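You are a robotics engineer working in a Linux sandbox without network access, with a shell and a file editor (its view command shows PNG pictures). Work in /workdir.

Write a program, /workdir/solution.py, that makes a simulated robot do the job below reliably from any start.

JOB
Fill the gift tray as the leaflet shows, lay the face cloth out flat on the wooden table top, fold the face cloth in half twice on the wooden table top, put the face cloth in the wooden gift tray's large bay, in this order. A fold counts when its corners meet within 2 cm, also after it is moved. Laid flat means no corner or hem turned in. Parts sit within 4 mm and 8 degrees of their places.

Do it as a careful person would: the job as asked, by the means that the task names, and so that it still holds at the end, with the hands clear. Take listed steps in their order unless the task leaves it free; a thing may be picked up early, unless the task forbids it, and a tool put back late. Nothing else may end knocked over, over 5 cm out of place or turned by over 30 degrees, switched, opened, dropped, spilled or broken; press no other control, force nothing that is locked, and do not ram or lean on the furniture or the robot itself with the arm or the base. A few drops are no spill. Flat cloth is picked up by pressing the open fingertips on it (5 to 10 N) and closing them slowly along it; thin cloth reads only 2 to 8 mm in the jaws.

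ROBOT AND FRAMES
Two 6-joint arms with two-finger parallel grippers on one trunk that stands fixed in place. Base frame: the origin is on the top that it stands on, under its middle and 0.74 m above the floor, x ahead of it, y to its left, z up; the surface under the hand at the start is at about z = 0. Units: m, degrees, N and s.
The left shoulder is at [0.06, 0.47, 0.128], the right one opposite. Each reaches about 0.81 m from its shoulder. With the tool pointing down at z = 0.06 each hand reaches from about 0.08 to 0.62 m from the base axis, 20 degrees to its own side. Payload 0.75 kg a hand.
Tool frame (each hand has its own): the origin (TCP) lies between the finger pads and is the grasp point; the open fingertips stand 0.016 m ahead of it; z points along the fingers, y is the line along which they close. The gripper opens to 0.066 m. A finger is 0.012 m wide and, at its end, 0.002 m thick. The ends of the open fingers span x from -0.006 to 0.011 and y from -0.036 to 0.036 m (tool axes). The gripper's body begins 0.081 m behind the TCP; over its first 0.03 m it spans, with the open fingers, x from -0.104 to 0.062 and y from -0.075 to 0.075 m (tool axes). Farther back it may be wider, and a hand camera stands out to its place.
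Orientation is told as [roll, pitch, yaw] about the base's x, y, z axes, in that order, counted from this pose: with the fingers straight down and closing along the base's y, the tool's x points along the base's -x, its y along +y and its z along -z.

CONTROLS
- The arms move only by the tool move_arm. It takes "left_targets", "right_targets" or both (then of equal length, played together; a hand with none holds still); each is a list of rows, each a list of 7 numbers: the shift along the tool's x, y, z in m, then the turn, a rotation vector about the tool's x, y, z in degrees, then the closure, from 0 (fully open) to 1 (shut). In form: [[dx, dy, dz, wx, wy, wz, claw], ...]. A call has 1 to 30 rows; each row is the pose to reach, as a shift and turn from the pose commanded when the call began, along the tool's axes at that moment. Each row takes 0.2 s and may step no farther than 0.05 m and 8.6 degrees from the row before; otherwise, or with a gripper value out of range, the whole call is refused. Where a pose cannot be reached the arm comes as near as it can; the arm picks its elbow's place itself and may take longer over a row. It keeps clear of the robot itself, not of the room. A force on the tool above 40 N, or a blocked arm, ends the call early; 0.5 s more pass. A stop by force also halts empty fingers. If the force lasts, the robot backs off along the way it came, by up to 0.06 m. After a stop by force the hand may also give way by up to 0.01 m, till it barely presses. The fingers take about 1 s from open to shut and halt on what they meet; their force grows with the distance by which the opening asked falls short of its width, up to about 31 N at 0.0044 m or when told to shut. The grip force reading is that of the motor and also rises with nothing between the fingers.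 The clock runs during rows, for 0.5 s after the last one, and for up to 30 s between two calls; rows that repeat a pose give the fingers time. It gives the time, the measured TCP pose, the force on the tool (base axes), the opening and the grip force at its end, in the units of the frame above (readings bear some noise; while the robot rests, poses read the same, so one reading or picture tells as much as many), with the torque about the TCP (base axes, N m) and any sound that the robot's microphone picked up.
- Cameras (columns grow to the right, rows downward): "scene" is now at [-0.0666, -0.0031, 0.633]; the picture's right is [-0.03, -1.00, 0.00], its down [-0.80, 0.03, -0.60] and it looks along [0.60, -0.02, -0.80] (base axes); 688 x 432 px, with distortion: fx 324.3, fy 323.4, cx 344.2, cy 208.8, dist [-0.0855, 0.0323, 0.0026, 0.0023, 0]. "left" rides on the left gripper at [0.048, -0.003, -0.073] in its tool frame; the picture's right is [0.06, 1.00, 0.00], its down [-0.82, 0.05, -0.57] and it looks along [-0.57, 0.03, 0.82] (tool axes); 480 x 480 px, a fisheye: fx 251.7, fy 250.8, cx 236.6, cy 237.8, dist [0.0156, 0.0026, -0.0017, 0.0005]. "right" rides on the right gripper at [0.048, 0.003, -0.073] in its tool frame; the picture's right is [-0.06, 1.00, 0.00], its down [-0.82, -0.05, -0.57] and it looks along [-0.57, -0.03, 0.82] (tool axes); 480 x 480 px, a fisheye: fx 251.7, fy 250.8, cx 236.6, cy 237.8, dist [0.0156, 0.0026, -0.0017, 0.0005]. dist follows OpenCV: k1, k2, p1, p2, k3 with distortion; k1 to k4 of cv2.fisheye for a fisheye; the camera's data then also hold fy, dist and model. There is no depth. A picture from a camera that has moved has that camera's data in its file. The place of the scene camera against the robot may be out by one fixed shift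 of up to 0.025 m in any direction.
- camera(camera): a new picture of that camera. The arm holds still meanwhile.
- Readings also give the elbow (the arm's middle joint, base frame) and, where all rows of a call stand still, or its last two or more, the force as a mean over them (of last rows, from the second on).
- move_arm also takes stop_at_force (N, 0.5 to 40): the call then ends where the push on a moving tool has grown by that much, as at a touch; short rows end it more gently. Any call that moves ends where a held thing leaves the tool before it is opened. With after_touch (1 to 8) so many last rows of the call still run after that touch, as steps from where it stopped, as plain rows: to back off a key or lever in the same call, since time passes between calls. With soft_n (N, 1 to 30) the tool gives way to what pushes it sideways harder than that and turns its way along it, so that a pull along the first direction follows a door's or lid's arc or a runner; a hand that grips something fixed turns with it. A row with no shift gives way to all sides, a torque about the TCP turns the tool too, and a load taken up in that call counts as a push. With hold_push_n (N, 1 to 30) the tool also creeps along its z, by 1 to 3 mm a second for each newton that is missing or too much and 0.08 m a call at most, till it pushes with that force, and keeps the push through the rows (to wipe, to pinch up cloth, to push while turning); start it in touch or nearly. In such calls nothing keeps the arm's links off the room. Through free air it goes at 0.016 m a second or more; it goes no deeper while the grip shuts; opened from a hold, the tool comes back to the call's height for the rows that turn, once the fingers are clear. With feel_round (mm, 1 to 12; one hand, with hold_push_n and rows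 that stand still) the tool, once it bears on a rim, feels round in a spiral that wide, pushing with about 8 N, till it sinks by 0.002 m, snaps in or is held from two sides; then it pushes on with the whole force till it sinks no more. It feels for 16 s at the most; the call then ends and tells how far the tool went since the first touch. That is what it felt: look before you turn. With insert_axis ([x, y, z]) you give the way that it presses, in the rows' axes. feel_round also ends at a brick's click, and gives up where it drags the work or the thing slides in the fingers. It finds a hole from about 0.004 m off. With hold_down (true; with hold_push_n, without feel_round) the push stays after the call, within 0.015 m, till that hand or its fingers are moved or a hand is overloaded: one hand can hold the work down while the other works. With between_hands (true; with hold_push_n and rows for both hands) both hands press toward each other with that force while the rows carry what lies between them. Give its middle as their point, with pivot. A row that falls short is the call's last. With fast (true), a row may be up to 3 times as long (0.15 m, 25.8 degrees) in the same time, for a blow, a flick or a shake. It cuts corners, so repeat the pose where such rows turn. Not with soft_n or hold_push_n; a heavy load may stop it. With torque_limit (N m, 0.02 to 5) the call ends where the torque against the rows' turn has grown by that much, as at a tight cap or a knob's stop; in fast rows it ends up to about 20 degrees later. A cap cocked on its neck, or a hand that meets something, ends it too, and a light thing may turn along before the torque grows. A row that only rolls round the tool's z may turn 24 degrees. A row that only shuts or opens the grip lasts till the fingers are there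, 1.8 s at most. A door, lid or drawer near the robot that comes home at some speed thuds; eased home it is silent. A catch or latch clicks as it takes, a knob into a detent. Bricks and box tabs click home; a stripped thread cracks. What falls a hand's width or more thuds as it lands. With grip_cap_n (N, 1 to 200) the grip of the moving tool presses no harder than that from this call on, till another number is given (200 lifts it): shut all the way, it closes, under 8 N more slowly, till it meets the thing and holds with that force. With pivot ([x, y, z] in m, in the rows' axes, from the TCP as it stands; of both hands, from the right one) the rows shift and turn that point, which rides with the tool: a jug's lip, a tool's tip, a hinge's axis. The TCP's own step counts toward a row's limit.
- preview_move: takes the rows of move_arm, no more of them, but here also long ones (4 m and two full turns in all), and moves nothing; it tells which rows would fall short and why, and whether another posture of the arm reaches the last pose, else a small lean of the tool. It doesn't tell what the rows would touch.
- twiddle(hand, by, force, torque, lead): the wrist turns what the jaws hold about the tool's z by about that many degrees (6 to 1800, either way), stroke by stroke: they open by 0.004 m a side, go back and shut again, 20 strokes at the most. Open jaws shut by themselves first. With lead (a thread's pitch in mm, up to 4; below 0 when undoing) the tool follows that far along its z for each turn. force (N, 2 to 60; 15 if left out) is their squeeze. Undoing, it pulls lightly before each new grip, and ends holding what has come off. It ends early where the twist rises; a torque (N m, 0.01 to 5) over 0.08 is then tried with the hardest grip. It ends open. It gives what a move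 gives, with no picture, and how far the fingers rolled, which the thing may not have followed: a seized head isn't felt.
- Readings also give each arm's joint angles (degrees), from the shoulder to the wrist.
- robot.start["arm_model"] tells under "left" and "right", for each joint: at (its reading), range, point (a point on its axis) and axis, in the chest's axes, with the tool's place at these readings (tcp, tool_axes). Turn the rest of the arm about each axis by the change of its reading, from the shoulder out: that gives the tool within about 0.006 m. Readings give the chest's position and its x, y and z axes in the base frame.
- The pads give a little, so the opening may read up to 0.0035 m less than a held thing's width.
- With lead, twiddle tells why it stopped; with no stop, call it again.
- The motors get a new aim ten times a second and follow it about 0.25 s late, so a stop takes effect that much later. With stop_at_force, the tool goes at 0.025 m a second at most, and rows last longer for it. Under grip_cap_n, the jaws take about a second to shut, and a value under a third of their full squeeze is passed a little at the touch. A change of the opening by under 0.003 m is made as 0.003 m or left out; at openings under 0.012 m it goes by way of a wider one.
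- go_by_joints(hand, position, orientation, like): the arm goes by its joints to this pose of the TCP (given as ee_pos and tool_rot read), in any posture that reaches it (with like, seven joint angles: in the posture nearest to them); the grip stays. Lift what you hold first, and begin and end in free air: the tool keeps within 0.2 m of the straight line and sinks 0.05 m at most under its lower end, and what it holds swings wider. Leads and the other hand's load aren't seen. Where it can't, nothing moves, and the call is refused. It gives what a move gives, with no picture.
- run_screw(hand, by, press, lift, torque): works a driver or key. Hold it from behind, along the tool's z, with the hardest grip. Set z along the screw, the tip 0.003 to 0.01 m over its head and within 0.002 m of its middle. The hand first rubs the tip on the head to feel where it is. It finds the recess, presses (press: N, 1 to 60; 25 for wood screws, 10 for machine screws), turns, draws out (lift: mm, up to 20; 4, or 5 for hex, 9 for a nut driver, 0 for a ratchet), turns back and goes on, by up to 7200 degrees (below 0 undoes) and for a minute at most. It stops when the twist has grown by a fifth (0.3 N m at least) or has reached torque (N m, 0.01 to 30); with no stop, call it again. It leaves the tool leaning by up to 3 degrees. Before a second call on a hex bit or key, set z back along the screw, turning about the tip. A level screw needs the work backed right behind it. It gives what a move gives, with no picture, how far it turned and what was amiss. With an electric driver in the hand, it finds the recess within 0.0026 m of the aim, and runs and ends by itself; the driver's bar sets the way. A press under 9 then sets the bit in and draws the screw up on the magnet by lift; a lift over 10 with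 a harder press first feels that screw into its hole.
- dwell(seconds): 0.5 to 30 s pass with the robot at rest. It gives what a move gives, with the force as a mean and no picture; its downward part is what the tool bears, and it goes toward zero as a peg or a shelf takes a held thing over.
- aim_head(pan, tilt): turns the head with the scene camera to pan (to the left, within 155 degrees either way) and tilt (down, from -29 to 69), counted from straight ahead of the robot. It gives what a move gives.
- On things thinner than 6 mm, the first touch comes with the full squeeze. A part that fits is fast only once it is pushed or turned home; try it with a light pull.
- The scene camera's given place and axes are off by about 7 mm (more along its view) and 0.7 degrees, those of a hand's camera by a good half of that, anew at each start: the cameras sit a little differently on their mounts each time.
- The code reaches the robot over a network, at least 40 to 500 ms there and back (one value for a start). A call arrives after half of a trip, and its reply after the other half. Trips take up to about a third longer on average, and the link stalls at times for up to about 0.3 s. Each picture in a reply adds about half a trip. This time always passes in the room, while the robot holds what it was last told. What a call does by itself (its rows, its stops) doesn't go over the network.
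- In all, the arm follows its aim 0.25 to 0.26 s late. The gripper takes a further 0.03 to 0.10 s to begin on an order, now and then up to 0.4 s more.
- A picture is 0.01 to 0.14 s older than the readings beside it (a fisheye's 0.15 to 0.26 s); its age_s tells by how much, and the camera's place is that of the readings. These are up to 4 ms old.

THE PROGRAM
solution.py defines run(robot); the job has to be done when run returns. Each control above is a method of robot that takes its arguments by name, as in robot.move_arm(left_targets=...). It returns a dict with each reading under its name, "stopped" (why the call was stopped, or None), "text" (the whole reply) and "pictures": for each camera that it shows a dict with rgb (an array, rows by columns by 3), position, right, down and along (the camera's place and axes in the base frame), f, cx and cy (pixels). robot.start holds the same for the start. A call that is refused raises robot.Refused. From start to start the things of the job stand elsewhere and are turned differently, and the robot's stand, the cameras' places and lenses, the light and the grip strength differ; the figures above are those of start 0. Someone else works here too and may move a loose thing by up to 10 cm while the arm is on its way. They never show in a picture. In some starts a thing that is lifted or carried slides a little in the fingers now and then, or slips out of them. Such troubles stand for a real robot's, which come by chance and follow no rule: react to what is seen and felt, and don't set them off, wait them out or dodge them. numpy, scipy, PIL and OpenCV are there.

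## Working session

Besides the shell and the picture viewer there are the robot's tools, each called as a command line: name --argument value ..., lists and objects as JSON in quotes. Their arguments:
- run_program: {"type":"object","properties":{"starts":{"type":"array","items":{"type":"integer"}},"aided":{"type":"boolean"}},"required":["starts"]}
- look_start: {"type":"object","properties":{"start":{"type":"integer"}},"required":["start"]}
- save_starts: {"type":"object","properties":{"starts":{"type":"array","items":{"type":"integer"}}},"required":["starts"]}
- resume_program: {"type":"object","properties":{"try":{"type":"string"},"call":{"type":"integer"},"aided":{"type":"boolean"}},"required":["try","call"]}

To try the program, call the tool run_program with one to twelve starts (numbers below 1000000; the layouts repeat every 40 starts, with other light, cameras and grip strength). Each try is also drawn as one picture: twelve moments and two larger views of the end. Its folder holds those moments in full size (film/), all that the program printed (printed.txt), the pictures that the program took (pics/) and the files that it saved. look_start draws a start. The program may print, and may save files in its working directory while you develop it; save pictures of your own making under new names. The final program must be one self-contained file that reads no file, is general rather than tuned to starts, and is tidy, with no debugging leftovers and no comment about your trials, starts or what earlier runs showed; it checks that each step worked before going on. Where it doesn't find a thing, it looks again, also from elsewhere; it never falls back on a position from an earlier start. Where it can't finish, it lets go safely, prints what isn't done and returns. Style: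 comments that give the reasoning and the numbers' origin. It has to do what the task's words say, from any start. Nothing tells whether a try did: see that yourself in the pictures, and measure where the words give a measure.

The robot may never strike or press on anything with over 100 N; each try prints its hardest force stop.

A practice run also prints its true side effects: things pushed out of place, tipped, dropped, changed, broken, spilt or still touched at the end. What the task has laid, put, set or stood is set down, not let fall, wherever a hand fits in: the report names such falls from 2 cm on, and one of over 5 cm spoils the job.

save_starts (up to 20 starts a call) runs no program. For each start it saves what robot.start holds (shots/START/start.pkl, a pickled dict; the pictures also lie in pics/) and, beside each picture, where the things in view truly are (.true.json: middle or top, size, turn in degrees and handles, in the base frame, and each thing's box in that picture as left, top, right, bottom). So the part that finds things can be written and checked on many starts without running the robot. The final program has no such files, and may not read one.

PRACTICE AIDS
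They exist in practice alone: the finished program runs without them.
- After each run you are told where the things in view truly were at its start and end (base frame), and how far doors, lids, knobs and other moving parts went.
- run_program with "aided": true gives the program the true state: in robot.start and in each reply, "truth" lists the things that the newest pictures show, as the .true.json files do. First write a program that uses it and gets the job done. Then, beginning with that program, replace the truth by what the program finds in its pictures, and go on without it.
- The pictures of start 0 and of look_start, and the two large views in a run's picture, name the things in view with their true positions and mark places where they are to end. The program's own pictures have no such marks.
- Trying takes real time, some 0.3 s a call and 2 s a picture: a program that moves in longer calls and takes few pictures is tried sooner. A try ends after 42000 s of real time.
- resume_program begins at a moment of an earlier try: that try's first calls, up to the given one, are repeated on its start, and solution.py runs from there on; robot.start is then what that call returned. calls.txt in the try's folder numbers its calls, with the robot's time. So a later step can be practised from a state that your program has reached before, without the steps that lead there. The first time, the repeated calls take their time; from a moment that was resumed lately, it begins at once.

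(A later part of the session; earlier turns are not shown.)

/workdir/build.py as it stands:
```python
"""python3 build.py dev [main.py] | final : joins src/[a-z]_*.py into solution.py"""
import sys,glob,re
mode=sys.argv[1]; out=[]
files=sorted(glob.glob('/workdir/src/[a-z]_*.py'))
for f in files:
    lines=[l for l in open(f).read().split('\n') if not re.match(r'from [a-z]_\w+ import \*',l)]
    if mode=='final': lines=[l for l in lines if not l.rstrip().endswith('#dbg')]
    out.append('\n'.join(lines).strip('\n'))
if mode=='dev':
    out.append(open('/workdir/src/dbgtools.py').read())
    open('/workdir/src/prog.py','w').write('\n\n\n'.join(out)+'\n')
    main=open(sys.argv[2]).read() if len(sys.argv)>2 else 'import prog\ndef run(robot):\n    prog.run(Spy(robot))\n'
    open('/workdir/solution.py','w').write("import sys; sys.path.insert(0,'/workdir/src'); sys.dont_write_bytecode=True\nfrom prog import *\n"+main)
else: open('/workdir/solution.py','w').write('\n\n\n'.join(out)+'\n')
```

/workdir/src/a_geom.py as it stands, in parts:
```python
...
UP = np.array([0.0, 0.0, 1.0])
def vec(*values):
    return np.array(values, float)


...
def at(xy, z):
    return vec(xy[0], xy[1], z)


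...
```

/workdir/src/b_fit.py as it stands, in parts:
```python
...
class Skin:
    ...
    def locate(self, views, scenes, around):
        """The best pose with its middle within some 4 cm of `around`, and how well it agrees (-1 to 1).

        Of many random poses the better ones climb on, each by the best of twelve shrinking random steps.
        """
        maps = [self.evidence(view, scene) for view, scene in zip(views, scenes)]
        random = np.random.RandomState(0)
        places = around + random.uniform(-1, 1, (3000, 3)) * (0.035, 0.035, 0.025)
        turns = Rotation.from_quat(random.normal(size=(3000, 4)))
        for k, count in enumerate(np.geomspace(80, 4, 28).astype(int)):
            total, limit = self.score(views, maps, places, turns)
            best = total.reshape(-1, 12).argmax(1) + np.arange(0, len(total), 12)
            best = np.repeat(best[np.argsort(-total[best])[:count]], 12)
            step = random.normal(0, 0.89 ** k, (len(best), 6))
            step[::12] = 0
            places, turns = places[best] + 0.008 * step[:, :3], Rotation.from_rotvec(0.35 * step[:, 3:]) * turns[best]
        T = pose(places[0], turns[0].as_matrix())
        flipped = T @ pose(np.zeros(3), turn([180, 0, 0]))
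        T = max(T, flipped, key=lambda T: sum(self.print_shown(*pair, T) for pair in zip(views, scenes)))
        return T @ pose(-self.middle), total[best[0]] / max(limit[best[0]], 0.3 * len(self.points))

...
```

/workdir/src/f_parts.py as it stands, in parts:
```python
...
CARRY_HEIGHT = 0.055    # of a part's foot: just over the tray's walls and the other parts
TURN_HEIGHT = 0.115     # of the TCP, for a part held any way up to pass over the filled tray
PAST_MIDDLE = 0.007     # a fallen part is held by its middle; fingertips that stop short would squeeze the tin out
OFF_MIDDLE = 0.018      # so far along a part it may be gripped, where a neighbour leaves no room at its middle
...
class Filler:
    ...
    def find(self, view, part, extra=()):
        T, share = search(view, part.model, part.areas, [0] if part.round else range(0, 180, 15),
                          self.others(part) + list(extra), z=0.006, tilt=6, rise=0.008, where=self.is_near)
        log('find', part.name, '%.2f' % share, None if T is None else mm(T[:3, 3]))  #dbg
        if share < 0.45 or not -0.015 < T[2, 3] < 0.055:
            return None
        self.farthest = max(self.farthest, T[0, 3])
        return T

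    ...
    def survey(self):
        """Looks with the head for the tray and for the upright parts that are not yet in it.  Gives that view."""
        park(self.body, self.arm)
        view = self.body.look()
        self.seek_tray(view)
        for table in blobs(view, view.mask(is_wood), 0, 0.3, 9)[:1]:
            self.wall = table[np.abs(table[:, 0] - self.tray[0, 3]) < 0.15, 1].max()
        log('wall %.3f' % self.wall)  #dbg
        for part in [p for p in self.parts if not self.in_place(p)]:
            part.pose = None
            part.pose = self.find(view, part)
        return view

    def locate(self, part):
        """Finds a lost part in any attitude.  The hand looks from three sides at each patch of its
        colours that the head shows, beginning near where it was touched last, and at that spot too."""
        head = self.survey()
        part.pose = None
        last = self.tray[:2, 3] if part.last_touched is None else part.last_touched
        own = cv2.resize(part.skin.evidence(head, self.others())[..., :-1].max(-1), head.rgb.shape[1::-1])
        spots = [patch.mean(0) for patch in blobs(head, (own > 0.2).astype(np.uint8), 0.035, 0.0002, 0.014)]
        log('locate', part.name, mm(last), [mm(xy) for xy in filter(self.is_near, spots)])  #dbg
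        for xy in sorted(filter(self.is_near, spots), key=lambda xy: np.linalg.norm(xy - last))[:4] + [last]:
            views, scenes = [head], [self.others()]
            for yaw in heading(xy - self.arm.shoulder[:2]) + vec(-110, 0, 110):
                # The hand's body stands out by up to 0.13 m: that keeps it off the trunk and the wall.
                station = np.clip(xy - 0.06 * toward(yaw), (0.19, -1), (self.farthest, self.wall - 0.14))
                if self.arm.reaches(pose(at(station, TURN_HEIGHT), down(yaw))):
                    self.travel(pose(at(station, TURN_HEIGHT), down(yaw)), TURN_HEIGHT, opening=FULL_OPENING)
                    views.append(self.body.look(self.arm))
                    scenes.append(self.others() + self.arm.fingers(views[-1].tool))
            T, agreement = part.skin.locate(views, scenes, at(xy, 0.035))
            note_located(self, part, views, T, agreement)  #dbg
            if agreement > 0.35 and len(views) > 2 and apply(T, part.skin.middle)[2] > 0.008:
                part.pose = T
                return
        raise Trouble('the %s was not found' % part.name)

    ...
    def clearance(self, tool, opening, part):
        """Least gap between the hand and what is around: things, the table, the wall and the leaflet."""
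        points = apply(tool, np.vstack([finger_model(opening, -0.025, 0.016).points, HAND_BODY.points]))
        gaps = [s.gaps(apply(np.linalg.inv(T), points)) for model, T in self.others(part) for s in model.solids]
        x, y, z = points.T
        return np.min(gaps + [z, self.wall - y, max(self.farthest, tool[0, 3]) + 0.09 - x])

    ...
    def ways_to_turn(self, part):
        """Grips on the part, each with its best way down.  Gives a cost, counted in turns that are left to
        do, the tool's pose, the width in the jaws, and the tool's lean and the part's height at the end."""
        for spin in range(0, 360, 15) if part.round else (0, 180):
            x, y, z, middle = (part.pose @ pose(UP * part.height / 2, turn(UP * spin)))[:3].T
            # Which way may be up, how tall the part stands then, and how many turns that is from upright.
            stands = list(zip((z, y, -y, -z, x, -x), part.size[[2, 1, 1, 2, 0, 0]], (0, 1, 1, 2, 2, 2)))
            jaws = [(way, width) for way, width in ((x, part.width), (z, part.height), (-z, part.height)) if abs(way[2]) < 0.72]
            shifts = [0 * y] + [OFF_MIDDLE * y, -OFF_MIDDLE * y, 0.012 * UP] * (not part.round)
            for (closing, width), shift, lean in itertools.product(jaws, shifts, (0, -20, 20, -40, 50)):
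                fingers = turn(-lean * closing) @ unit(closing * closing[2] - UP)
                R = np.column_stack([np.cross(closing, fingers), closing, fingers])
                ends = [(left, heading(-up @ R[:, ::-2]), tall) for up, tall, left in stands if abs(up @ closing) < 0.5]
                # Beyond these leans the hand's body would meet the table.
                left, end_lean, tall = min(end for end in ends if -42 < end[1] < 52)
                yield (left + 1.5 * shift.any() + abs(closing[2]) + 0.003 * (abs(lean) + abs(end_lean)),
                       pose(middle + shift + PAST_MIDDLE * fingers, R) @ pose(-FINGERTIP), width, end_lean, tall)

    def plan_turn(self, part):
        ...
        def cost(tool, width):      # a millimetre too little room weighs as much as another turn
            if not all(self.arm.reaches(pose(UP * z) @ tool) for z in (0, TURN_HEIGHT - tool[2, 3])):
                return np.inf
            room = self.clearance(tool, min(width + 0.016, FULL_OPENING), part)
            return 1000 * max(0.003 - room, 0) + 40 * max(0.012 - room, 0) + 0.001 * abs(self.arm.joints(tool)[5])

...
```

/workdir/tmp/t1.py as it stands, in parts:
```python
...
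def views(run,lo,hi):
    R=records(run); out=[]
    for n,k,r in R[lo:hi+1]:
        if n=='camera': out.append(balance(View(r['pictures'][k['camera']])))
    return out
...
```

View /workdir/tmp/m.png

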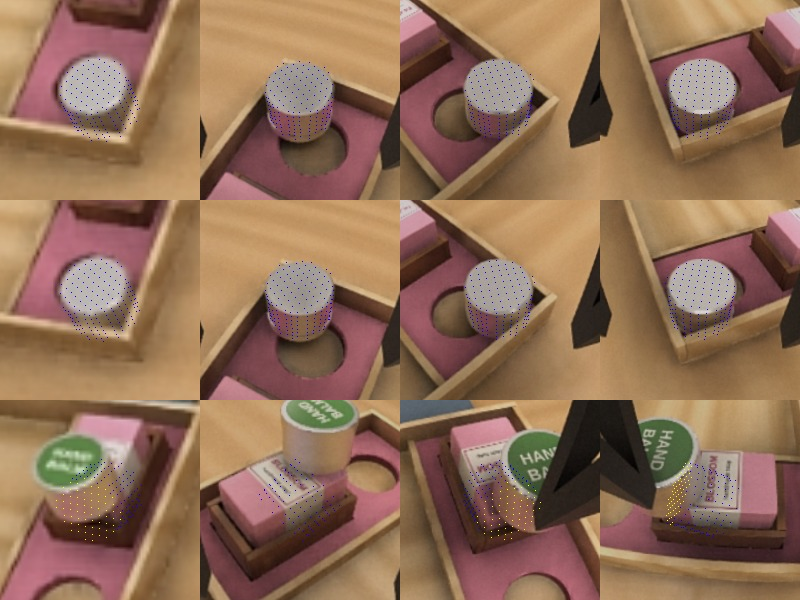

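```bash
cd /workdir && cp -r src tmp/src_069 && python3 - <<'E'
import re
def sub(f,a,b):
    s=open(f).read(); assert s.count(a)==1,(f,a,s.count(a)); open(f,'w').write(s.replace(a,b))
sub('src/b_fit.py','''        """The best pose with its middle within some 4 cm of `around`, and how well it agrees (-1 to 1).
''','''        """The best pose near the first view's ray to `around`, and how well it agrees (-1 to 1).
''')
sub('src/b_fit.py','''        places = around + random.uniform(-1, 1, (3000, 3)) * (0.035, 0.035, 0.025)
''','''        ray = around - views[0].T[:3, 3]
        places = around + 0.033 * random.uniform(-1, 1, (3000, 3)) @ vec([1, 0, 0], [0, 1, 0], ray / ray[2])
''')
f='src/f_parts.py'
sub(f,'''TURN_HEIGHT = 0.115     # of the TCP, for a part held any way up to pass over the filled tray
''','''TURN_HEIGHT = 0.125     # of the TCP: it clears a part that has fallen onto others, or carries one any way up
''')
sub(f,'''astype(np.uint8), 0.035, 0.0002, 0.014)]''','''astype(np.uint8), level, 0.0002, 0.014)]''')
sub(f,'''        part.pose = None
        last = self.tray''','''        part.pose, level = None, 0.045      # its middle is from 0.013 (on the table) to 0.075 (on the soap) high
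        last = self.tray''')
sub(f,"at(xy, 0.035))","at(xy, level))")
sub(f,"-0.015 < T[2, 3] < 0.055","-0.015 < T[2, 3] < 0.065")
sub(f,'''            shifts = [0 * y] + [OFF_MIDDLE * y, -OFF_MIDDLE * y, 0.012 * UP] * (not part.round)
''','''            shifts = [0 * y] + [OFF_MIDDLE * y, -OFF_MIDDLE * y] * (not part.round)
            shifts += [0.013 * UP] * int(not part.round or abs(z[2]) > 0.9)     # a shallow grip, above the tray's wall
''')
sub(f,'''            room = self.clearance(tool, min(width + 0.016, FULL_OPENING), part)
''','''            room = min(self.clearance(tool, min(width + play, FULL_OPENING), part) for play in (0.016, 0.004))
''')
E
cat tmp/loc.py | head -40; cat tmp/t2.py | head -40; cat tmp/main_drop2.py
```

```text
from cases import *
import time,prog
prog.log=lambda *a:print(*a,end=' ')
SK=[SKINS[m] for m in (DISH,SOAP,TIN)]
if __name__=='__main__':
    C=cases(sys.argv[1] if len(sys.argv)>1 else '067'); rows=[]; rng=np.random.default_rng(1)
    for k,c in enumerate(C):
        t=c['truth']; skin=SK[c['i']]; t0=time.time()
        tr=[x for x in next(iter([pickle.load(open('/workdir/runs/%s/rec.pkl'%c['run'],'rb'))]))[2]['truth'] if 'tray' in x['name']][0]
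        off=at(c['others'][0][1][:2,3]-tr['centre'][:2],0)
        scenes=[c['others']+([(m,v.tool) for m,_ in c['fingers']] if v.fisheye else []) for v in c['views']]
        T,share=skin.locate(c['views'],scenes,at(np.array(t['centre'][:2])+rng.normal(0,.012,2),0.035))
        cen=apply(T,UP*t['size'][2]/2)
        print('\n',k,c['i'],'share %.2f'%share,mm(cen-t['centre']-off),'tilt %.0f/%d'%(tilt_of(T),t['tilt']),'%.1fs'%(time.time()-t0),flush=True)
        ims=[]
        for v in c['views']:
            P=apply(T,skin.points+skin.middle); vis=np.sum((skin.normals@T[:3,:3].T)*(P-v.T[:3,3]),1)<0
            im=crop(v,t['centre'],n=120); cc=v.project(np.array(t['centre'])); h=0.06*v.focal[0]/np.linalg.norm(np.array(t['centre'])-v.T[:3,3])
            for p,kd in zip(v.project(P[vis]),skin.normals[vis,2]>0.9):
                q=((p-cc)*(-1 if v.fisheye else 1)/h+1)*59.5; cv2.circle(im,(int(round(q[0])),int(round(q[1]))),0,[(255,0,0),(0,255,255)][int(kd)],-1)
            ims.append(im)
        cv2.putText(ims[0],'%d t%d'%(k,t['tilt']),(3,14),0,.5,(255,255,255),1); rows.append(np.hstack(ims))
    if len(rows)%3: rows+=[np.zeros_like(rows[0])]*(3-len(rows)%3)
    n=len(rows)//3
    cv2.imwrite('/workdir/tmp/m.png',np.hstack([np.vstack(rows[i*n:(i+1)*n]) for i in range(3)]))
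from loc import *
prog.log=lambda *a:print(*a) if 'plan' in a[0] else None
import os
C=cases()
if not os.path.exists('locs.pkl'):
    L=[]
    for c in C:
        scenes=[c['others']+([(m,v.tool) for m,_ in c['fingers']] if v.fisheye else []) for v in c['views']]
        L.append(SK[c['i']].locate(c['views'],scenes,at(np.array(c['truth']['centre'][:2]),0.035))[0])
    pickle.dump(L,open('locs.pkl','wb'))
L=pickle.load(open('locs.pkl','rb'))
n,(body,tray)=pickle.load(open(glob.glob('/workdir/runs/066_start2/cp_cal.pkl')[0],'rb'))
for k,(c,T) in enumerate(zip(C,L)):
    f=Filler(body,c['others'][0][1]); f.farthest=0.49
    for m,P in c['others'][1:]:
        f.parts[{1:0,2:1,3:2}[len(m.solids)]].pose=P
    part=f.parts[c['i']]; part.pose=T; print('---',k)
    for _ in range(4):
        if tilt_of(part.pose)<20: break
        t0=time.time(); tool,w,end=f.plan_turn(part); part.pose=end@np.linalg.inv(tool)@part.pose
        print('     q',body.left.joints(tool).round(),body.left.joints(end).round(),'-> tilt %.0f'%tilt_of(part.pose),'low %.1f'%(1000*apply(part.pose,part.model.points)[:,2].min()),'%.1fs'%(time.time()-t0))
def run(robot):
    body=Body(Spy(robot)); tray=calibrate(body); f=Filler(body,tray); v=variant(); rng=np.random.default_rng(v); arm=body.left
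    f.survey(); forced=v%40>=30; left={'soap dish':int(v%3==0),'soap':int(v%3!=0),'tin':1+(v%2)}; put=f.put
    def dropper(part,held):
        if not left[part.name]: return put(part,held)
        left[part.name]-=1; origin=arm.pose@held
        goal=f.place_of(part,pose(np.zeros(3),down(0,LEAN))@held); u=rng.uniform(0.35,0.8)
        P=goal.copy(); P[:3,3]=at(origin[:2,3]+u*(goal-origin)[:2,3],CARRY_HEIGHT+0.01*(part is not f.dish))
        T=P@np.linalg.inv(held)
        if forced: T=nudged(T,np.r_[0,0,0.03+0.02*rng.random(),rng.choice([-50,50]),0,0])
        if not arm.reaches(T): T=P@np.linalg.inv(held)
        f.travel(T,T[2,3],step=0.025); body.grip([arm],FULL_OPENING); log('DROP',part.name); checkpoint('drop%d'%STATE['calls'],body,tray)
    f.put=dropper
    try: f.fill()
    except Trouble as e: log('GAVE UP',e)
    park(body,arm); body.look(); final_parts()
```

```bash
cd /workdir && python3 build.py dev tmp/main_drop2.py && cd tmp && python3 - <<'E'
s=open('loc.py').read()
s=s.replace("at(np.array(t['centre'][:2])+rng.normal(0,.012,2),0.035))","(lambda o,p:o+(p-o)*(0.045-o[2])/(p[2]-o[2]))(c['views'][0].T[:3,3],np.array(t['centre'])+at(rng.normal(0,.012,2),0)))")
open('loc.py','w').write(s)
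E
python3 loc.py | grep share | cut -c1-80
```

```text
 0 1 share 0.80 [1.1 0.3 1.3] tilt 34/34 4.4s
 1 2 share 0.79 [-0.7 -2.2 -1.0] tilt 177/180 2.7s
 2 1 share 0.55 [1.1 1.0 -0.3] tilt 78/77 4.5s
 3 2 share 0.72 [1.9 -0.1 1.0] tilt 88/88 2.8s
 4 2 share 0.72 [-0.5 0.5 2.1] tilt 91/88 2.8s
 5 0 share 0.84 [0.7 1.2 1.7] tilt 23/21 5.0s
 6 2 share 0.58 [-3.5 1.8 -0.3] tilt 100/88 2.7s
 7 0 share 0.88 [-0.9 0.9 1.6] tilt 37/29 5.8s
 8 1 share 0.80 [1.0 0.7 3.1] tilt 171/180 5.2s
 9 2 share 0.71 [0.4 0.1 1.8] tilt 93/88 3.2s
 10 0 share 0.78 [-2.4 102.4 -112.1] tilt 17/50 6.4s
 11 1 share 0.86 [0.3 0.1 2.3] tilt 177/180 5.2s
 12 2 share 0.77 [0.7 -2.0 4.0] tilt 90/88 2.8s
 13 1 share 0.82 [3.5 0.6 4.1] tilt 172/180 4.5s
 14 2 share 0.74 [1.5 -1.2 3.1] tilt 95/88 3.1s
 15 1 share 0.78 [1.3 -0.6 2.6] tilt 34/37 5.0s
 16 2 share 0.81 [-0.1 -0.4 -1.4] tilt 179/180 3.1s
 17 2 share 0.76 [0.2 -0.9 -1.1] tilt 179/180 3.3s
 18 0 share 0.80 [0.5 1.3 0.6] tilt 32/28 6.0s
 19 2 share 0.74 [-1.6 -0.5 2.4] tilt 90/88 3.2s
 20 2 share 0.75 [-1.7 1.6 0.6] tilt 78/69 3.3s
 21 1 share 0.81 [0.4 0.1 2.2] tilt 178/180 5.0s
 22 2 share 0.70 [0.9 1.0 0.0] tilt 33/33 3.2s
```

```bash
cd /workdir && cat src/g_outline.py; cat tmp/fs.py; python3 tmp/fs.py 065 066
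```

```text
from f_parts import *
# ----------------------------------------------------------------------------
# Seeing the cloth: its outline on the table, its corners and edges.
# ----------------------------------------------------------------------------
SIDE = 0.300        # of the square cloth
LAYER = 0.006       # height that each layer adds


def line_through(points):
    """Middle, direction (first point to last) and largest deviation of the best line."""
    middle = points.mean(0)
    direction = np.linalg.svd(points - middle, full_matrices=False)[2][0]
    direction = direction * np.sign(direction @ (points[-1] - points[0]) + 1e-12)
    return middle, direction, np.abs((points - middle) @ left_of(direction)).max()


def left_of(v):
    return vec(-v[1], v[0])


def crossing(first, second):
    (a, u, _), (b, v, _) = first, second
    return a + u * ((b - a) @ left_of(v)) / (u @ left_of(v) + 1e-12)


class Corner:
    """A convex corner.  Going round counter-clockwise, one edge comes in and one goes out."""

    def __init__(self, coming, going):
        self.xy = crossing(coming, going)
        self.edges = going[1], -coming[1]               # both pointing away from it
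        self.inward = unit(going[1] - coming[1])
        self.angle = wrap(heading(self.edges[1]) - heading(self.edges[0]))
        self.rough = coming[2] + going[2]

    def inside(self, depth):
        return self.xy + depth * self.inward


class Outline:
    """The cloth's footprint as one picture shows it, for cloth between the heights z0 and z1.

    Only the part within `reach` of `around`, along x and y, is traced.
    """
    STEP = 0.002

    def __init__(self, view, z0=0.0, z1=LAYER, around=(0.3, 0.0), reach=0.8):
        count, labels, stats, _ = cv2.connectedComponentsWithStats(
            cv2.morphologyEx(view.mask(is_purple), cv2.MORPH_OPEN, np.ones((3, 3))))
        if count < 2 or stats[1:, 4].max() < 300:
            raise Trouble('the face cloth is not in sight')
        patch = (labels == 1 + stats[1:, 4].argmax()).astype(np.uint8)
        # Blue over green is +0.28 on the cloth and -0.17 on wood, in sun or shade; the edge lies half way.
        green, blue = view.rgb[..., 1], view.rgb[..., 2]
        purple = np.where(cv2.dilate(patch, np.ones((5, 5))), (blue - green) / (blue + green + 20) - 0.05, -0.2)
        pixels = np.stack(np.meshgrid(*map(np.arange, patch.shape[::-1])), -1)
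        dark = cv2.blur(view.rgb.max(-1), (5, 5)) < 62
        hidden = cv2.dilate(((dark & (patch == 0)) | ~view.shows(pixels, 2)).astype(np.uint8), np.ones((9, 9)))
        # The silhouette is the footprint smeared along the line of sight; what the views
        # of it on the lowest and the highest level have in common is the footprint.
        spots = view.on_level(pixels[patch > 0][::7], z0)[:, :2]
        origin, end = np.clip([spots.min(0) - 0.02, spots.max(0) + 0.02], vec(*around) - reach, vec(*around) + reach)
        if min(end - origin) < 0.02:
            raise Trouble('the face cloth is not where it was')
        grid = origin + 0.001 * np.stack(np.meshgrid(*map(np.arange, (end - origin) / 0.001)), -1)
        levels = [view.project(np.dstack([grid, np.full(grid.shape[:2], z)])) for z in (z0, z1)]
        inside = np.min([view.sample(level, purple.astype(np.float32)) for level in levels], 0) > 0
        contours = cv2.findContours(inside.astype(np.uint8), cv2.RETR_EXTERNAL, cv2.CHAIN_APPROX_NONE)[0]
        if not contours:
            raise Trouble('the face cloth is not in sight')
        contour = max(contours, key=cv2.contourArea)
        self.area = cv2.contourArea(contour) * 1e-6
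        ring = contour[::int(np.sign(cv2.contourArea(contour, True))) or 1, 0]
        ring = origin + 0.001 * np.mean([np.roll(ring, k, 0) for k in range(-2, 3)], 0)
        run = np.r_[0, np.cumsum(np.linalg.norm(np.diff(ring, axis=0), axis=1))]
        self.points = np.column_stack([np.interp(np.arange(0, run[-1], self.STEP), run, c) for c in ring.T])
        seen = view.project(np.column_stack([self.points, np.full(len(self.points), (z0 + z1) / 2)]))
        # It isn't the cloth's own edge where a finger or a border cuts it off.
        self.clear = (view.sample(seen[None], hidden)[0] == 0) & (np.abs(self.points - around).max(1) < reach - 0.003)
        self.view, self.top, self.middle = view, z1, self.points.mean(0)
        self.corners = self.find_corners()

    def stretch(self, start, near, far):
        """The line through the outline between two distances from point `start`; None if it is hidden."""
        ks = (start + np.arange(round(near / self.STEP), round(far / self.STEP) + 1)) % len(self.points)
        return line_through(self.points[ks[self.clear[ks]]]) if self.clear[ks].mean() > 0.6 else None

    def find_corners(self):
        """Corners of about a right angle, judged by the edges from 8 to 50 mm away."""
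        before, after = (np.roll(self.points, k, 0) - self.points for k in (12, -12))
        bend = np.sum(unit(before) * unit(after), 1)
        corners = []
        for i in np.flatnonzero((bend > -0.5) & (bend >= np.max([np.roll(bend, k) for k in range(-12, 13)], 0))):
            coming, going = self.stretch(i, -0.05, -0.008), self.stretch(i, 0.008, 0.05)
            if coming and going:
                corner = Corner(coming, going)
                if 60 < corner.angle < 115 and np.linalg.norm(corner.xy - self.points[i]) < 0.012:
                    corners.append(corner)
        return corners

    def rectangle(self, depth, width, within):
        """Its corners, counter-clockwise from the near left one, if it is a rectangle of about that size."""
        box = cv2.boxPoints(cv2.minAreaRect(self.points.astype(np.float32)))
        count = len(self.points)
        marks = sorted(np.linalg.norm(self.points - corner, axis=1).argmin() for corner in box)
        spans = [np.arange(a + 4, b - 3) % count for a, b in zip(marks, marks[1:] + [marks[0] + count])]
        if min(map(len, spans)) < 10:
            return None
        lines = [line_through(self.points[span]) for span in spans]
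        corners = np.array([crossing(lines[i - 1], lines[i]) for i in range(4)])
        corners = np.roll(corners, -(corners @ (-1, 1)).argmax(), 0)
        sides = np.linalg.norm(np.roll(corners, -1, 0) - corners, axis=1)
        log('  rectangle', mm(sides), 'stray', mm([line[2] for line in lines]), mm(corners[0]), '%.0f' % heading(corners[0] - corners[1]))  #dbg
        fits = np.abs(sides - (width, depth) * 2).max() < within and max(line[2] for line in lines) < within
        return corners if fits else None

    def corner_near(self, xy, within=0.03):
        near = [c for c in self.corners if np.linalg.norm(c.xy - xy) < within]
        return min(near, key=lambda c: np.linalg.norm(c.xy - xy), default=None)

    def deviation(self, a, b):
        """How far the outline strays at most from the straight edge between two points."""
        way = a + np.linspace(0.05, 0.95, 30)[:, None] * (b - a)
        return np.linalg.norm(way[:, None] - self.points, axis=2).min(1).max()

    def extent(self, origin, direction, within):
        """How far the outline reaches from `origin` along `direction`, in a strip of half-width `within`."""
        along, across = (self.points - origin) @ direction, (self.points - origin) @ left_of(direction)
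        strip = (np.abs(across) < within) & (along > 0)
        if (strip & self.clear).sum() < within / self.STEP:
            raise Trouble("the face cloth's edge is hidden")
        return np.median(along[strip & self.clear])

    def is_rolled(self, corners):
        """Whether a hem lies rolled back on top of the folded cloth, whose corners are given.

        A roll's flank changes the brightness by a sixth or more within 6 mm, smooth cloth by a twenty-fifth.
        """
        u, v = np.meshgrid(np.linspace(0.2, 0.8, 90), np.linspace(0.1, 0.7, 90))
        grid = corners[0] + u[..., None] * (corners[1] - corners[0]) + v[..., None] * (corners[3] - corners[0])
        light = np.log(self.view.sample(self.view.project(np.dstack([grid, np.full(u.shape, self.top)]))).sum(-1) + 1)
        light = cv2.GaussianBlur(light, (0, 0), 1.5, sigmaY=4)
        log('  rolled %.2f' % np.median(np.abs(light[:, 6:] - light[:, :-6]).max(1)))  #dbg
        return np.median(np.abs(light[:, 6:] - light[:, :-6]).max(1)) > 0.09
import sys,re,glob,numpy as np,ast
# fs.py run... : fold statistics in the cloth's own frame
def rel(l):
    m=re.search(r'REL (\w+) (\[\[.*?\]\]) \[(.*?)\]',l); c3=np.array([float(x) for x in m[3].split()]); return np.vstack([np.array(ast.literal_eval(m[2]))+c3,c3])
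def f(v): return '('+','.join('%3.0f'%x for x in v)+')'
A={k:[] for k in ('f1L','f1R','e2','c1','st','end')}
for run in sys.argv[1:]:
  for d in sorted(glob.glob('/workdir/runs/%s*/log.txt'%run)):
    L=open(d).read().split('\n'); R={}; W={}; stage=None; N={}
    for l in L:
        if ' REL ' in l:
            t=l.split(' REL ')[1].split()[0]; R[t]=rel(l)
            if t.startswith('step'): stage=t; W[t]=[]
        if ' pinched ' in l and ' w ' in l and stage: W[stage].append(float(l.split(' w ')[1].split()[0])*1000)
        if 'NOTE' in l and stage: N.setdefault(stage,[]).append(l.split('NOTE')[1].strip())
    o=d.split('/')[-2].replace('_start','/').ljust(8)
    if 'step1' in R:
        C=R['step1']; y=(C[3]-C[0])[:2]; y/=np.linalg.norm(y); M=np.array([[y[1],-y[0]],y])
        a,b=M@(C[2]-C[3])[:2],M@(C[1]-C[0])[:2]; A['f1L'].append(a); A['f1R'].append(b)
        o+=' F1 w%s L%s R%s'%(f(W.get('step0',[])),f(a),f(b))
        if 'step0' in R and 'laid1' in R: o+=' drift%s'%f([(M@(C[k]-R['laid1'][k])[:2])[0] for k in (3,0)])
        if 'step2' in R:
            C=R['step2']; e=[M@(C[k]-C[3])[:2] for k in range(3)]; A['e2'].append(e[0]); A['c1'].append(e[1]); mx=lambda C:max(np.linalg.norm((p-q)[:2]) for p in C for q in C)
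            o+=' | F2 w%s c0%s c1%s c2%s max %2.0f'%(f(W['step1']),*map(f,e),mx(C))
            if 'end' in R:
                E=R['end']; A['st'].append((E[0]-E[3])[:2]-e[0]); A['end'].append([mx(C),mx(E)]); o+=' | ST w%s d0%s d2%s max %2.0f'%(f(W['step2']),f((E[0]-E[3])[:2]-e[0]),f((E[2]-E[3])[:2]-e[2]),mx(E))
    print(o,' '.join('; '.join(v) for v in N.values()),' '.join(l.split('TROUBLE')[1][:40] for l in L if 'TROUBLE' in l)[:90])
print(' '.join('%s %s+-%s'%(k,f(np.mean(v,0)),f(np.std(v,0))) for k,v in A.items() if v))
065/10   F1 w(  5, 10) L(  3,  7) R( -1, 12) drift( -4, -1) | F2 w(  8) c0(  3,  5) c1(  3, 14) c2(  1,  6) max 14 | ST w( 18) d0( -4, -1) d2(  5,  4) max 12  
065/11   F1 w(  6,  5) L(  6,  8) R(  0, 12) drift( -3, -1) | F2 w(  8) c0(  1,-69) c1(  6, 12) c2(  3,  6) max 81 | ST w( 19) d0(  2,-18) d2(  4,  5) max 103  
065/13   F1 w(  5,  5) L(  3,  8) R(  0, 11) drift( -2, -3) | F2 w(  8) c0(  0,  5) c1(  1, 15) c2(  0,  8) max 15 | ST w( 17) d0( -2,  1) d2(  6,  4) max 15   the face cloth was not held  the face cloth was not held
065/14   F1 w(  5,  5) L(  6, 10) R( -3, 13) drift( -2,  1) | F2 w(  8) c0(  0,-70) c1( -1, 12) c2(  2, 10) max 82 | ST w( 22) d0( 11,-20) d2(  4,  4) max 108 bring [24.9 10.1]  the face cloth was not held  the face cloth was not held
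065/15   F1 w(  5, 11) L(  2,  4) R(  1, 10) drift( -1,  0) | F2 w(  8) c0(  2, -0) c1(  4, 12) c2( -1,  3) max 12 | ST w( 18) d0( -5,  2) d2(  4,  5) max 13  
065/16   F1 w(  5, 12) L(  5,  5) R(  3, 10) drift(  1,  1) | F2 w(  7) c0( -2,-67) c1(  7, 10) c2(  2,  5) max 77 | ST w( 19) d0(  8, 70) d2(  6,  4) max 15   the face cloth was not held
065/18   F1 w(  6,  6) L(  8,  8) R( -2, 11) drift( -3,  3) | F2 w(  8) c0(  8,  1) c1(  6, 10) c2(  5,  8) max 12 | ST w( 18) d0( -3,  1) d2(  6,  6) max 18   the face cloth was not held
065/19   F1 w(  5,  5) L( -0,  9) R( -8, 14) drift(  2, -2) | F2 w(  8) c0(  7,  6) c1( -0, 17) c2( -2, 10) max 17 | ST w( 20) d0(  4, -0) d2(  7,  3) max 15  
065/26   F1 w(  5,  6) L(  0,  6) R(-12, 13) drift(  1, -2) | F2 w( 10) c0( 18, -9) c1(  7, 10) c2( -1,  6) max 24 | ST w( 19) d0(  0,  3) d2(  5, -0) max 19 bring [16.9 22.7] 
065/28   F1 w(  5,  5) L(  2, 10) R( -9, 16) drift(  2,  3) | F2 w( 10) c0(  5,  9) c1(  6, 18) c2( -0,  9) max 18 | ST w( 18) d0( -1, -5) d2(  3,  2) max 16 bring [15.2 24.7] 
065/6    F1 w(  5,  6) L(  5,  4) R(  8,  0) drift(  0,  1) | F2 w( 13) c0(  0,-12) c1( 13,  7) c2(  3,  4) max 23 | ST w( 20) d0(  6,  3) d2(  3,  1) max 14  
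065/9    F1 w(  5, 12) L(  7,  6) R(  3, 11) drift( -1,  0) | F2 w(  8) c0(  0,-60) c1(  6, 14) c2(  4,  6) max 74 | ST w( 21) d0(  6, 63) d2(  8,  4) max 19  
066/0    F1 w(  5,  6) L( -6,  2) R(  8,  6) drift(  2,  0) | F2 w( 10) c0( -7,-11) c1( -5,  4) c2( -9,  1) max 15 | ST w( 17) d0( -4,  8) d2(  6,  7) max 14  
066/11   F1 w(  5,  5) L( -7,  4) R( -2, 10) drift(  1, -5) | F2 w(  8) c0(-12, -5) c1(-11,  7) c2( -9,  4) max 13 | ST w( 20) d0( -5, -2) d2(  4,  5) max 20 presweep 
066/12   F1 w(  5,  5) L( -1, 10) R( -1, 13) drift( -0,  2) | F2 w(  7) c0( -7,  2) c1( -8, 11) c2( -3, 10) max 14 | ST w( 19) d0( 12, -3) d2(  9, -2) max 10  
066/14   F1 w(  5,  5) L( -1,  7) R( -2, 12) drift( -3, -2) | F2 w(  8) c0(  5,-20) c1( -8,  4) c2( -3,  7) max 28 | ST w( 24) d0(  2, 26) d2( 12,  8) max 20 sweep; sweep; sweep 
066/2    F1 w(  5,  6) L( -4,  6) R(  2, 12) drift(  2, -2) | F2 w( 15) c0(-13, -5) c1(-13,  5) c2( -6,  7) max 14 | ST w( 20) d0(-29, 46) d2(-26, 45) max 64  
066/20   F1 w(  5,  5) L( -9,  4) R( 12, -1) drift(  3,  0) | F2 w( 11) c0(-15,-16) c1( -2,  5) c2(-10,  2) max 24 | ST w( 22) d0(  4, 12) d2(  3,  8) max 17  
066/21    
066/23   F1 w(  6,  5) L( -6,  7) R( -6, 12) drift(  3,  2) | F2 w(  8) c0( -6, -1) c1( -8, 11) c2( -8,  7) max 14 | ST w( 21) d0(  3,  3) d2(  7,  4) max 11 presweep 
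066/24     the soap dish is out of reach
066/3    F1 w(  7,  6) L(  3,  9) R(  8,  9) drift(  2, -2) | F2 w( 14) c0( -4,-10) c1(  5,  6) c2( -1,  5) max 18 | ST w( 18) d0(  7,  7) d2(  3,  5) max 14 presweep 
066/35   F1 w(  4,  8) L( -2,  5) R( 14, -3) drift(  2, -7)   the face cloth's edge is hidden
066/7    F1 w(  5,  5) L( -2,  6) R( -1, 12) drift(  1,  1) | F2 w(  8) c0( -6, -4) c1( -8,  8) c2( -4,  6) max 12 | ST w( 19) d0(  3,  8) d2(  6,  6) max 14 presweep 
f1L (  1,  7)+-(  5,  2) f1R (  1, 10)+-(  6,  5) e2 ( -1,-16)+-(  8, 26) c1 ( -0, 10)+-(  7,  4) st (  1, 10)+-(  8, 23) end ( 29, 26)+-( 25, 28)
```

```bash
cd /workdir; grep -h -E "REL (step2|hang|stowed)" runs/066_start{2,0,7,12,20,23,11}/log.txt | cut -c1-150; grep -E "bay|landed|pinched" runs/066_start2/log.txt | tail -8 | cut -c1-200; cat tmp/pp.py tmp/sh.py; ls runs/066_start2/film
```

```text
268 387.9 REL step2 [[-13, -5, 21], [-13, 5, 12], [-6, 7, 6]] [161.0 72.0 3.0] max 14 top 0.041 0.27
284 415.4 REL hang [[-47, 9, 13], [-39, 18, 11], [-11, 12, 9]] [227.0 457.0 96.0] max 48 top 0.248 0.12
290 429.5 REL stowed [[-42, 41, 26], [-38, 51, 10], [-32, 52, 0]] [278.0 420.0 9.0] max 64 top 0.045 0.27
240 324.4 REL step2 [[-7, -11, 19], [-5, 4, 16], [-9, 1, 6]] [170.0 67.0 3.0] max 15 top 0.04 0.27
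256 357.1 REL hang [[-45, 2, 10], [-43, 13, 11], [-13, 11, 8]] [232.0 575.0 104.0] max 45 top 0.255 0.12
262 370.8 REL stowed [[-11, -3, 22], [-6, 6, 16], [-3, 8, 7]] [245.0 580.0 9.0] max 14 top 0.048 0.26
218 312.8 REL step2 [[-6, -4, 21], [-8, 8, 12], [-4, 6, 6]] [160.0 72.0 3.0] max 12 top 0.042 0.27
235 341.1 REL hang [[-52, 17, 26], [-42, 22, 14], [-11, 10, 9]] [230.0 575.0 95.0] max 55 top 0.251 0.13
241 354.9 REL stowed [[-3, 4, 21], [-3, 14, 13], [2, 12, 5]] [243.0 580.0 9.0] max 14 top 0.045 0.27
226 338.4 REL step2 [[-7, 2, 21], [-9, 11, 12], [-4, 10, 6]] [173.0 65.0 3.0] max 14 top 0.042 0.27
242 367.8 REL hang [[-38, 1, 21], [-31, 5, 9], [-13, 5, 10]] [221.0 563.0 92.0] max 38 top 0.246 0.12
248 382.0 REL stowed [[5, -1, 21], [0, 4, 13], [6, 8, 7]] [239.0 562.0 9.0] max 10 top 0.051 0.25
224 298.0 REL step2 [[-16, -15, 22], [-2, 5, 12], [-10, 3, 6]] [181.0 76.0 3.0] max 24 top 0.043 0.28
241 324.3 REL hang [[-42, 6, 23], [-31, 18, 25], [-12, 16, 12]] [217.0 536.0 97.0] max 42 top 0.253 0.13
247 337.9 REL stowed [[-11, -4, 22], [-1, 10, 13], [-7, 10, 7]] [257.0 541.0 9.0] max 17 top 0.058 0.27
227 340.8 REL step2 [[-6, -1, 21], [-8, 11, 11], [-8, 7, 6]] [165.0 62.0 3.0] max 14 top 0.043 0.27
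244 370.8 REL hang [[-43, 8, 18], [-31, 15, 11], [-9, 11, 9]] [233.0 555.0 96.0] max 44 top 0.249 0.11
250 384.9 REL stowed [[-3, 2, 23], [-5, 9, 13], [-1, 11, 8]] [241.0 557.0 9.0] max 11 top 0.047 0.26
276 344.6 REL step2 [[-12, -5, 20], [-11, 7, 12], [-9, 4, 5]] [179.0 65.0 3.0] max 13 top 0.042 0.28
292 370.7 REL hang [[-47, 4, 12], [-32, 11, 7], [-14, 9, 2]] [213.0 544.0 115.0] max 47 top 0.258 0.13
298 383.9 REL stowed [[-17, -7, 23], [-9, 8, 14], [-5, 9, 6]] [244.0 548.0 9.0] max 20 top 0.049 0.26
225 329.6 pinched left w 0.0049 [429.9 66.3 4.0] 11.1
225 329.6 pinched right w 0.0059 [430.4 -173.2 5.5] 10.4
251 363.8 landed right [0.5 1.5 6.7] [-0.2, 1.8, 9.5]
252 366.6 pinched right w 0.0146 [242.6 -172.1 6.8] 12.4
277 401.8 landed left [1.4 -1.1 9.7] [-0.6, 1.4, 10.6]
278 405.4 pinched left w 0.0205 [269.1 26.8 9.0] 9.9
285 420.0   bay [315.4 389.2] tips [346.8 409.9 18.8] w 0.0127
290 429.5   see bay area 0.0200 c3[89.2 -102.3] c1[-5.4 -0.7] c3[-56.7 -96.8] | true [[236, 461, 35], [240, 471, 19], [246, 472, 9], [278, 420, 9]] 0.27
import sys,glob,cv2,numpy as np,os
sys.path.insert(0,'/workdir/src')
from prog import *
# pp.py cols H run:call[,call] ... : raw pictures by call number
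cols,H=int(sys.argv[1]),int(sys.argv[2]); ims=[]
for spec in sys.argv[3:]:
    run,calls=spec.split(':'); R=records(run+'/../'+run if False else run) if False else None
    f=open('/workdir/runs/%s/rec.pkl'%run,'rb'); R=[]
    while True:
        try: R.append(pickle.load(f))
        except EOFError: break
    for c in calls.split(','):
        c=int(c); c=min((i for i in range(1,len(R)) if R[i][0]=='camera'),key=lambda i:abs(i-c))
        (name,p),=[(n,p) for n,p in R[c][2]['pictures'].items() if n==R[c][1]['camera']]
        im=np.asarray(p['rgb'],np.uint8)[:,:,::-1].copy(); v=View(p)
        if name=='scene':
            m=cv2.morphologyEx(balance(v).mask(is_purple),cv2.MORPH_OPEN,np.ones((3,3))); ys,xs=np.nonzero(m); x,y=int(np.median(xs)),int(np.median(ys)); r=110
            im=cv2.copyMakeBorder(im,r,r,r,r,0)[y:y+2*r,x:x+2*r]
        else: im=cv2.rotate(im,cv2.ROTATE_180)[::-1,::-1].copy()
        im=cv2.resize(im,(H,H),interpolation=cv2.INTER_CUBIC); cv2.putText(im,'%s %d %s'%(run[-7:].split('t')[-1],c,name),(4,16),0,.55,(0,255,255),2); ims.append(im)
while len(ims)%cols: ims.append(np.zeros_like(ims[0]))
cv2.imwrite('/workdir/tmp/m.png',np.vstack([np.hstack(ims[i:i+cols]) for i in range(0,len(ims),cols)]))
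import sys; sys.path.insert(0,'/workdir/tmp')
from cr import *
# sh.py tags cols run... : rectified head pictures at REL tags
tags=sys.argv[1].split(','); cols=int(sys.argv[2]); ims=[]
for run in sys.argv[3:]:
    d='/workdir/runs/'+run; R=recs(d); body=pickle.load(open(d+'/cp_cal.pkl','rb'))[1][0]
    for t in tags:
        n=[int(l.split()[0]) for l in open(d+'/log.txt') if 'REL '+t+' ' in l][-1]
        while not (R[n][0]=='camera' and R[n][1]['camera']=='scene'): n-=1
        r=R[n][2]; v=View(r['pictures']['scene']); v.T=body.scene_pose; v=balance(v); C=np.array(cloth(r)['own_corners'])
        k=0.001; m=(0.30,-0.06) if C[0,1]<0.2 else (0.31,0.44); N=185
        g=np.stack(np.meshgrid(np.arange(-N,N),np.arange(-N,N)),-1); P=np.dstack([m[0]-g[...,1]*k,m[1]-g[...,0]*k,np.full(g.shape[:2],0.006 if t=='step0' else 0.012)])
        im=np.clip(v.sample(v.project(P)),0,255).astype(np.uint8)[:,:,::-1].copy()
        for i,p in enumerate(C): cv2.circle(im,(int(round(N-(p[1]-m[1])/k)),int(round(N-(p[0]-m[0])/k))),2,[(0,255,0),(0,0,255),(255,255,0),(0,255,255)][i],-1)
        cv2.putText(im,run+' '+t,(4,14),0,.5,(0,0,0),1); ims.append(im)
while len(ims)%cols: ims.append(ims[0]*0)
cv2.imwrite('/workdir/tmp/m.png',np.vstack([np.hstack(ims[i:i+cols]) for i in range(0,len(ims),cols)]))
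00_0s.png
01_32s.png
02_52s.png
03_82s.png
04_118s.png
05_163s.png
06_204s.png
07_267s.png
08_330s.png
09_388s.png
10_410s.png
11_434s.png
```

```bash
cd /workdir && python3 tmp/pp.py 3 360 066_start2:268,284,290 066_start0:240,256,262
```

```text
(no output)
```

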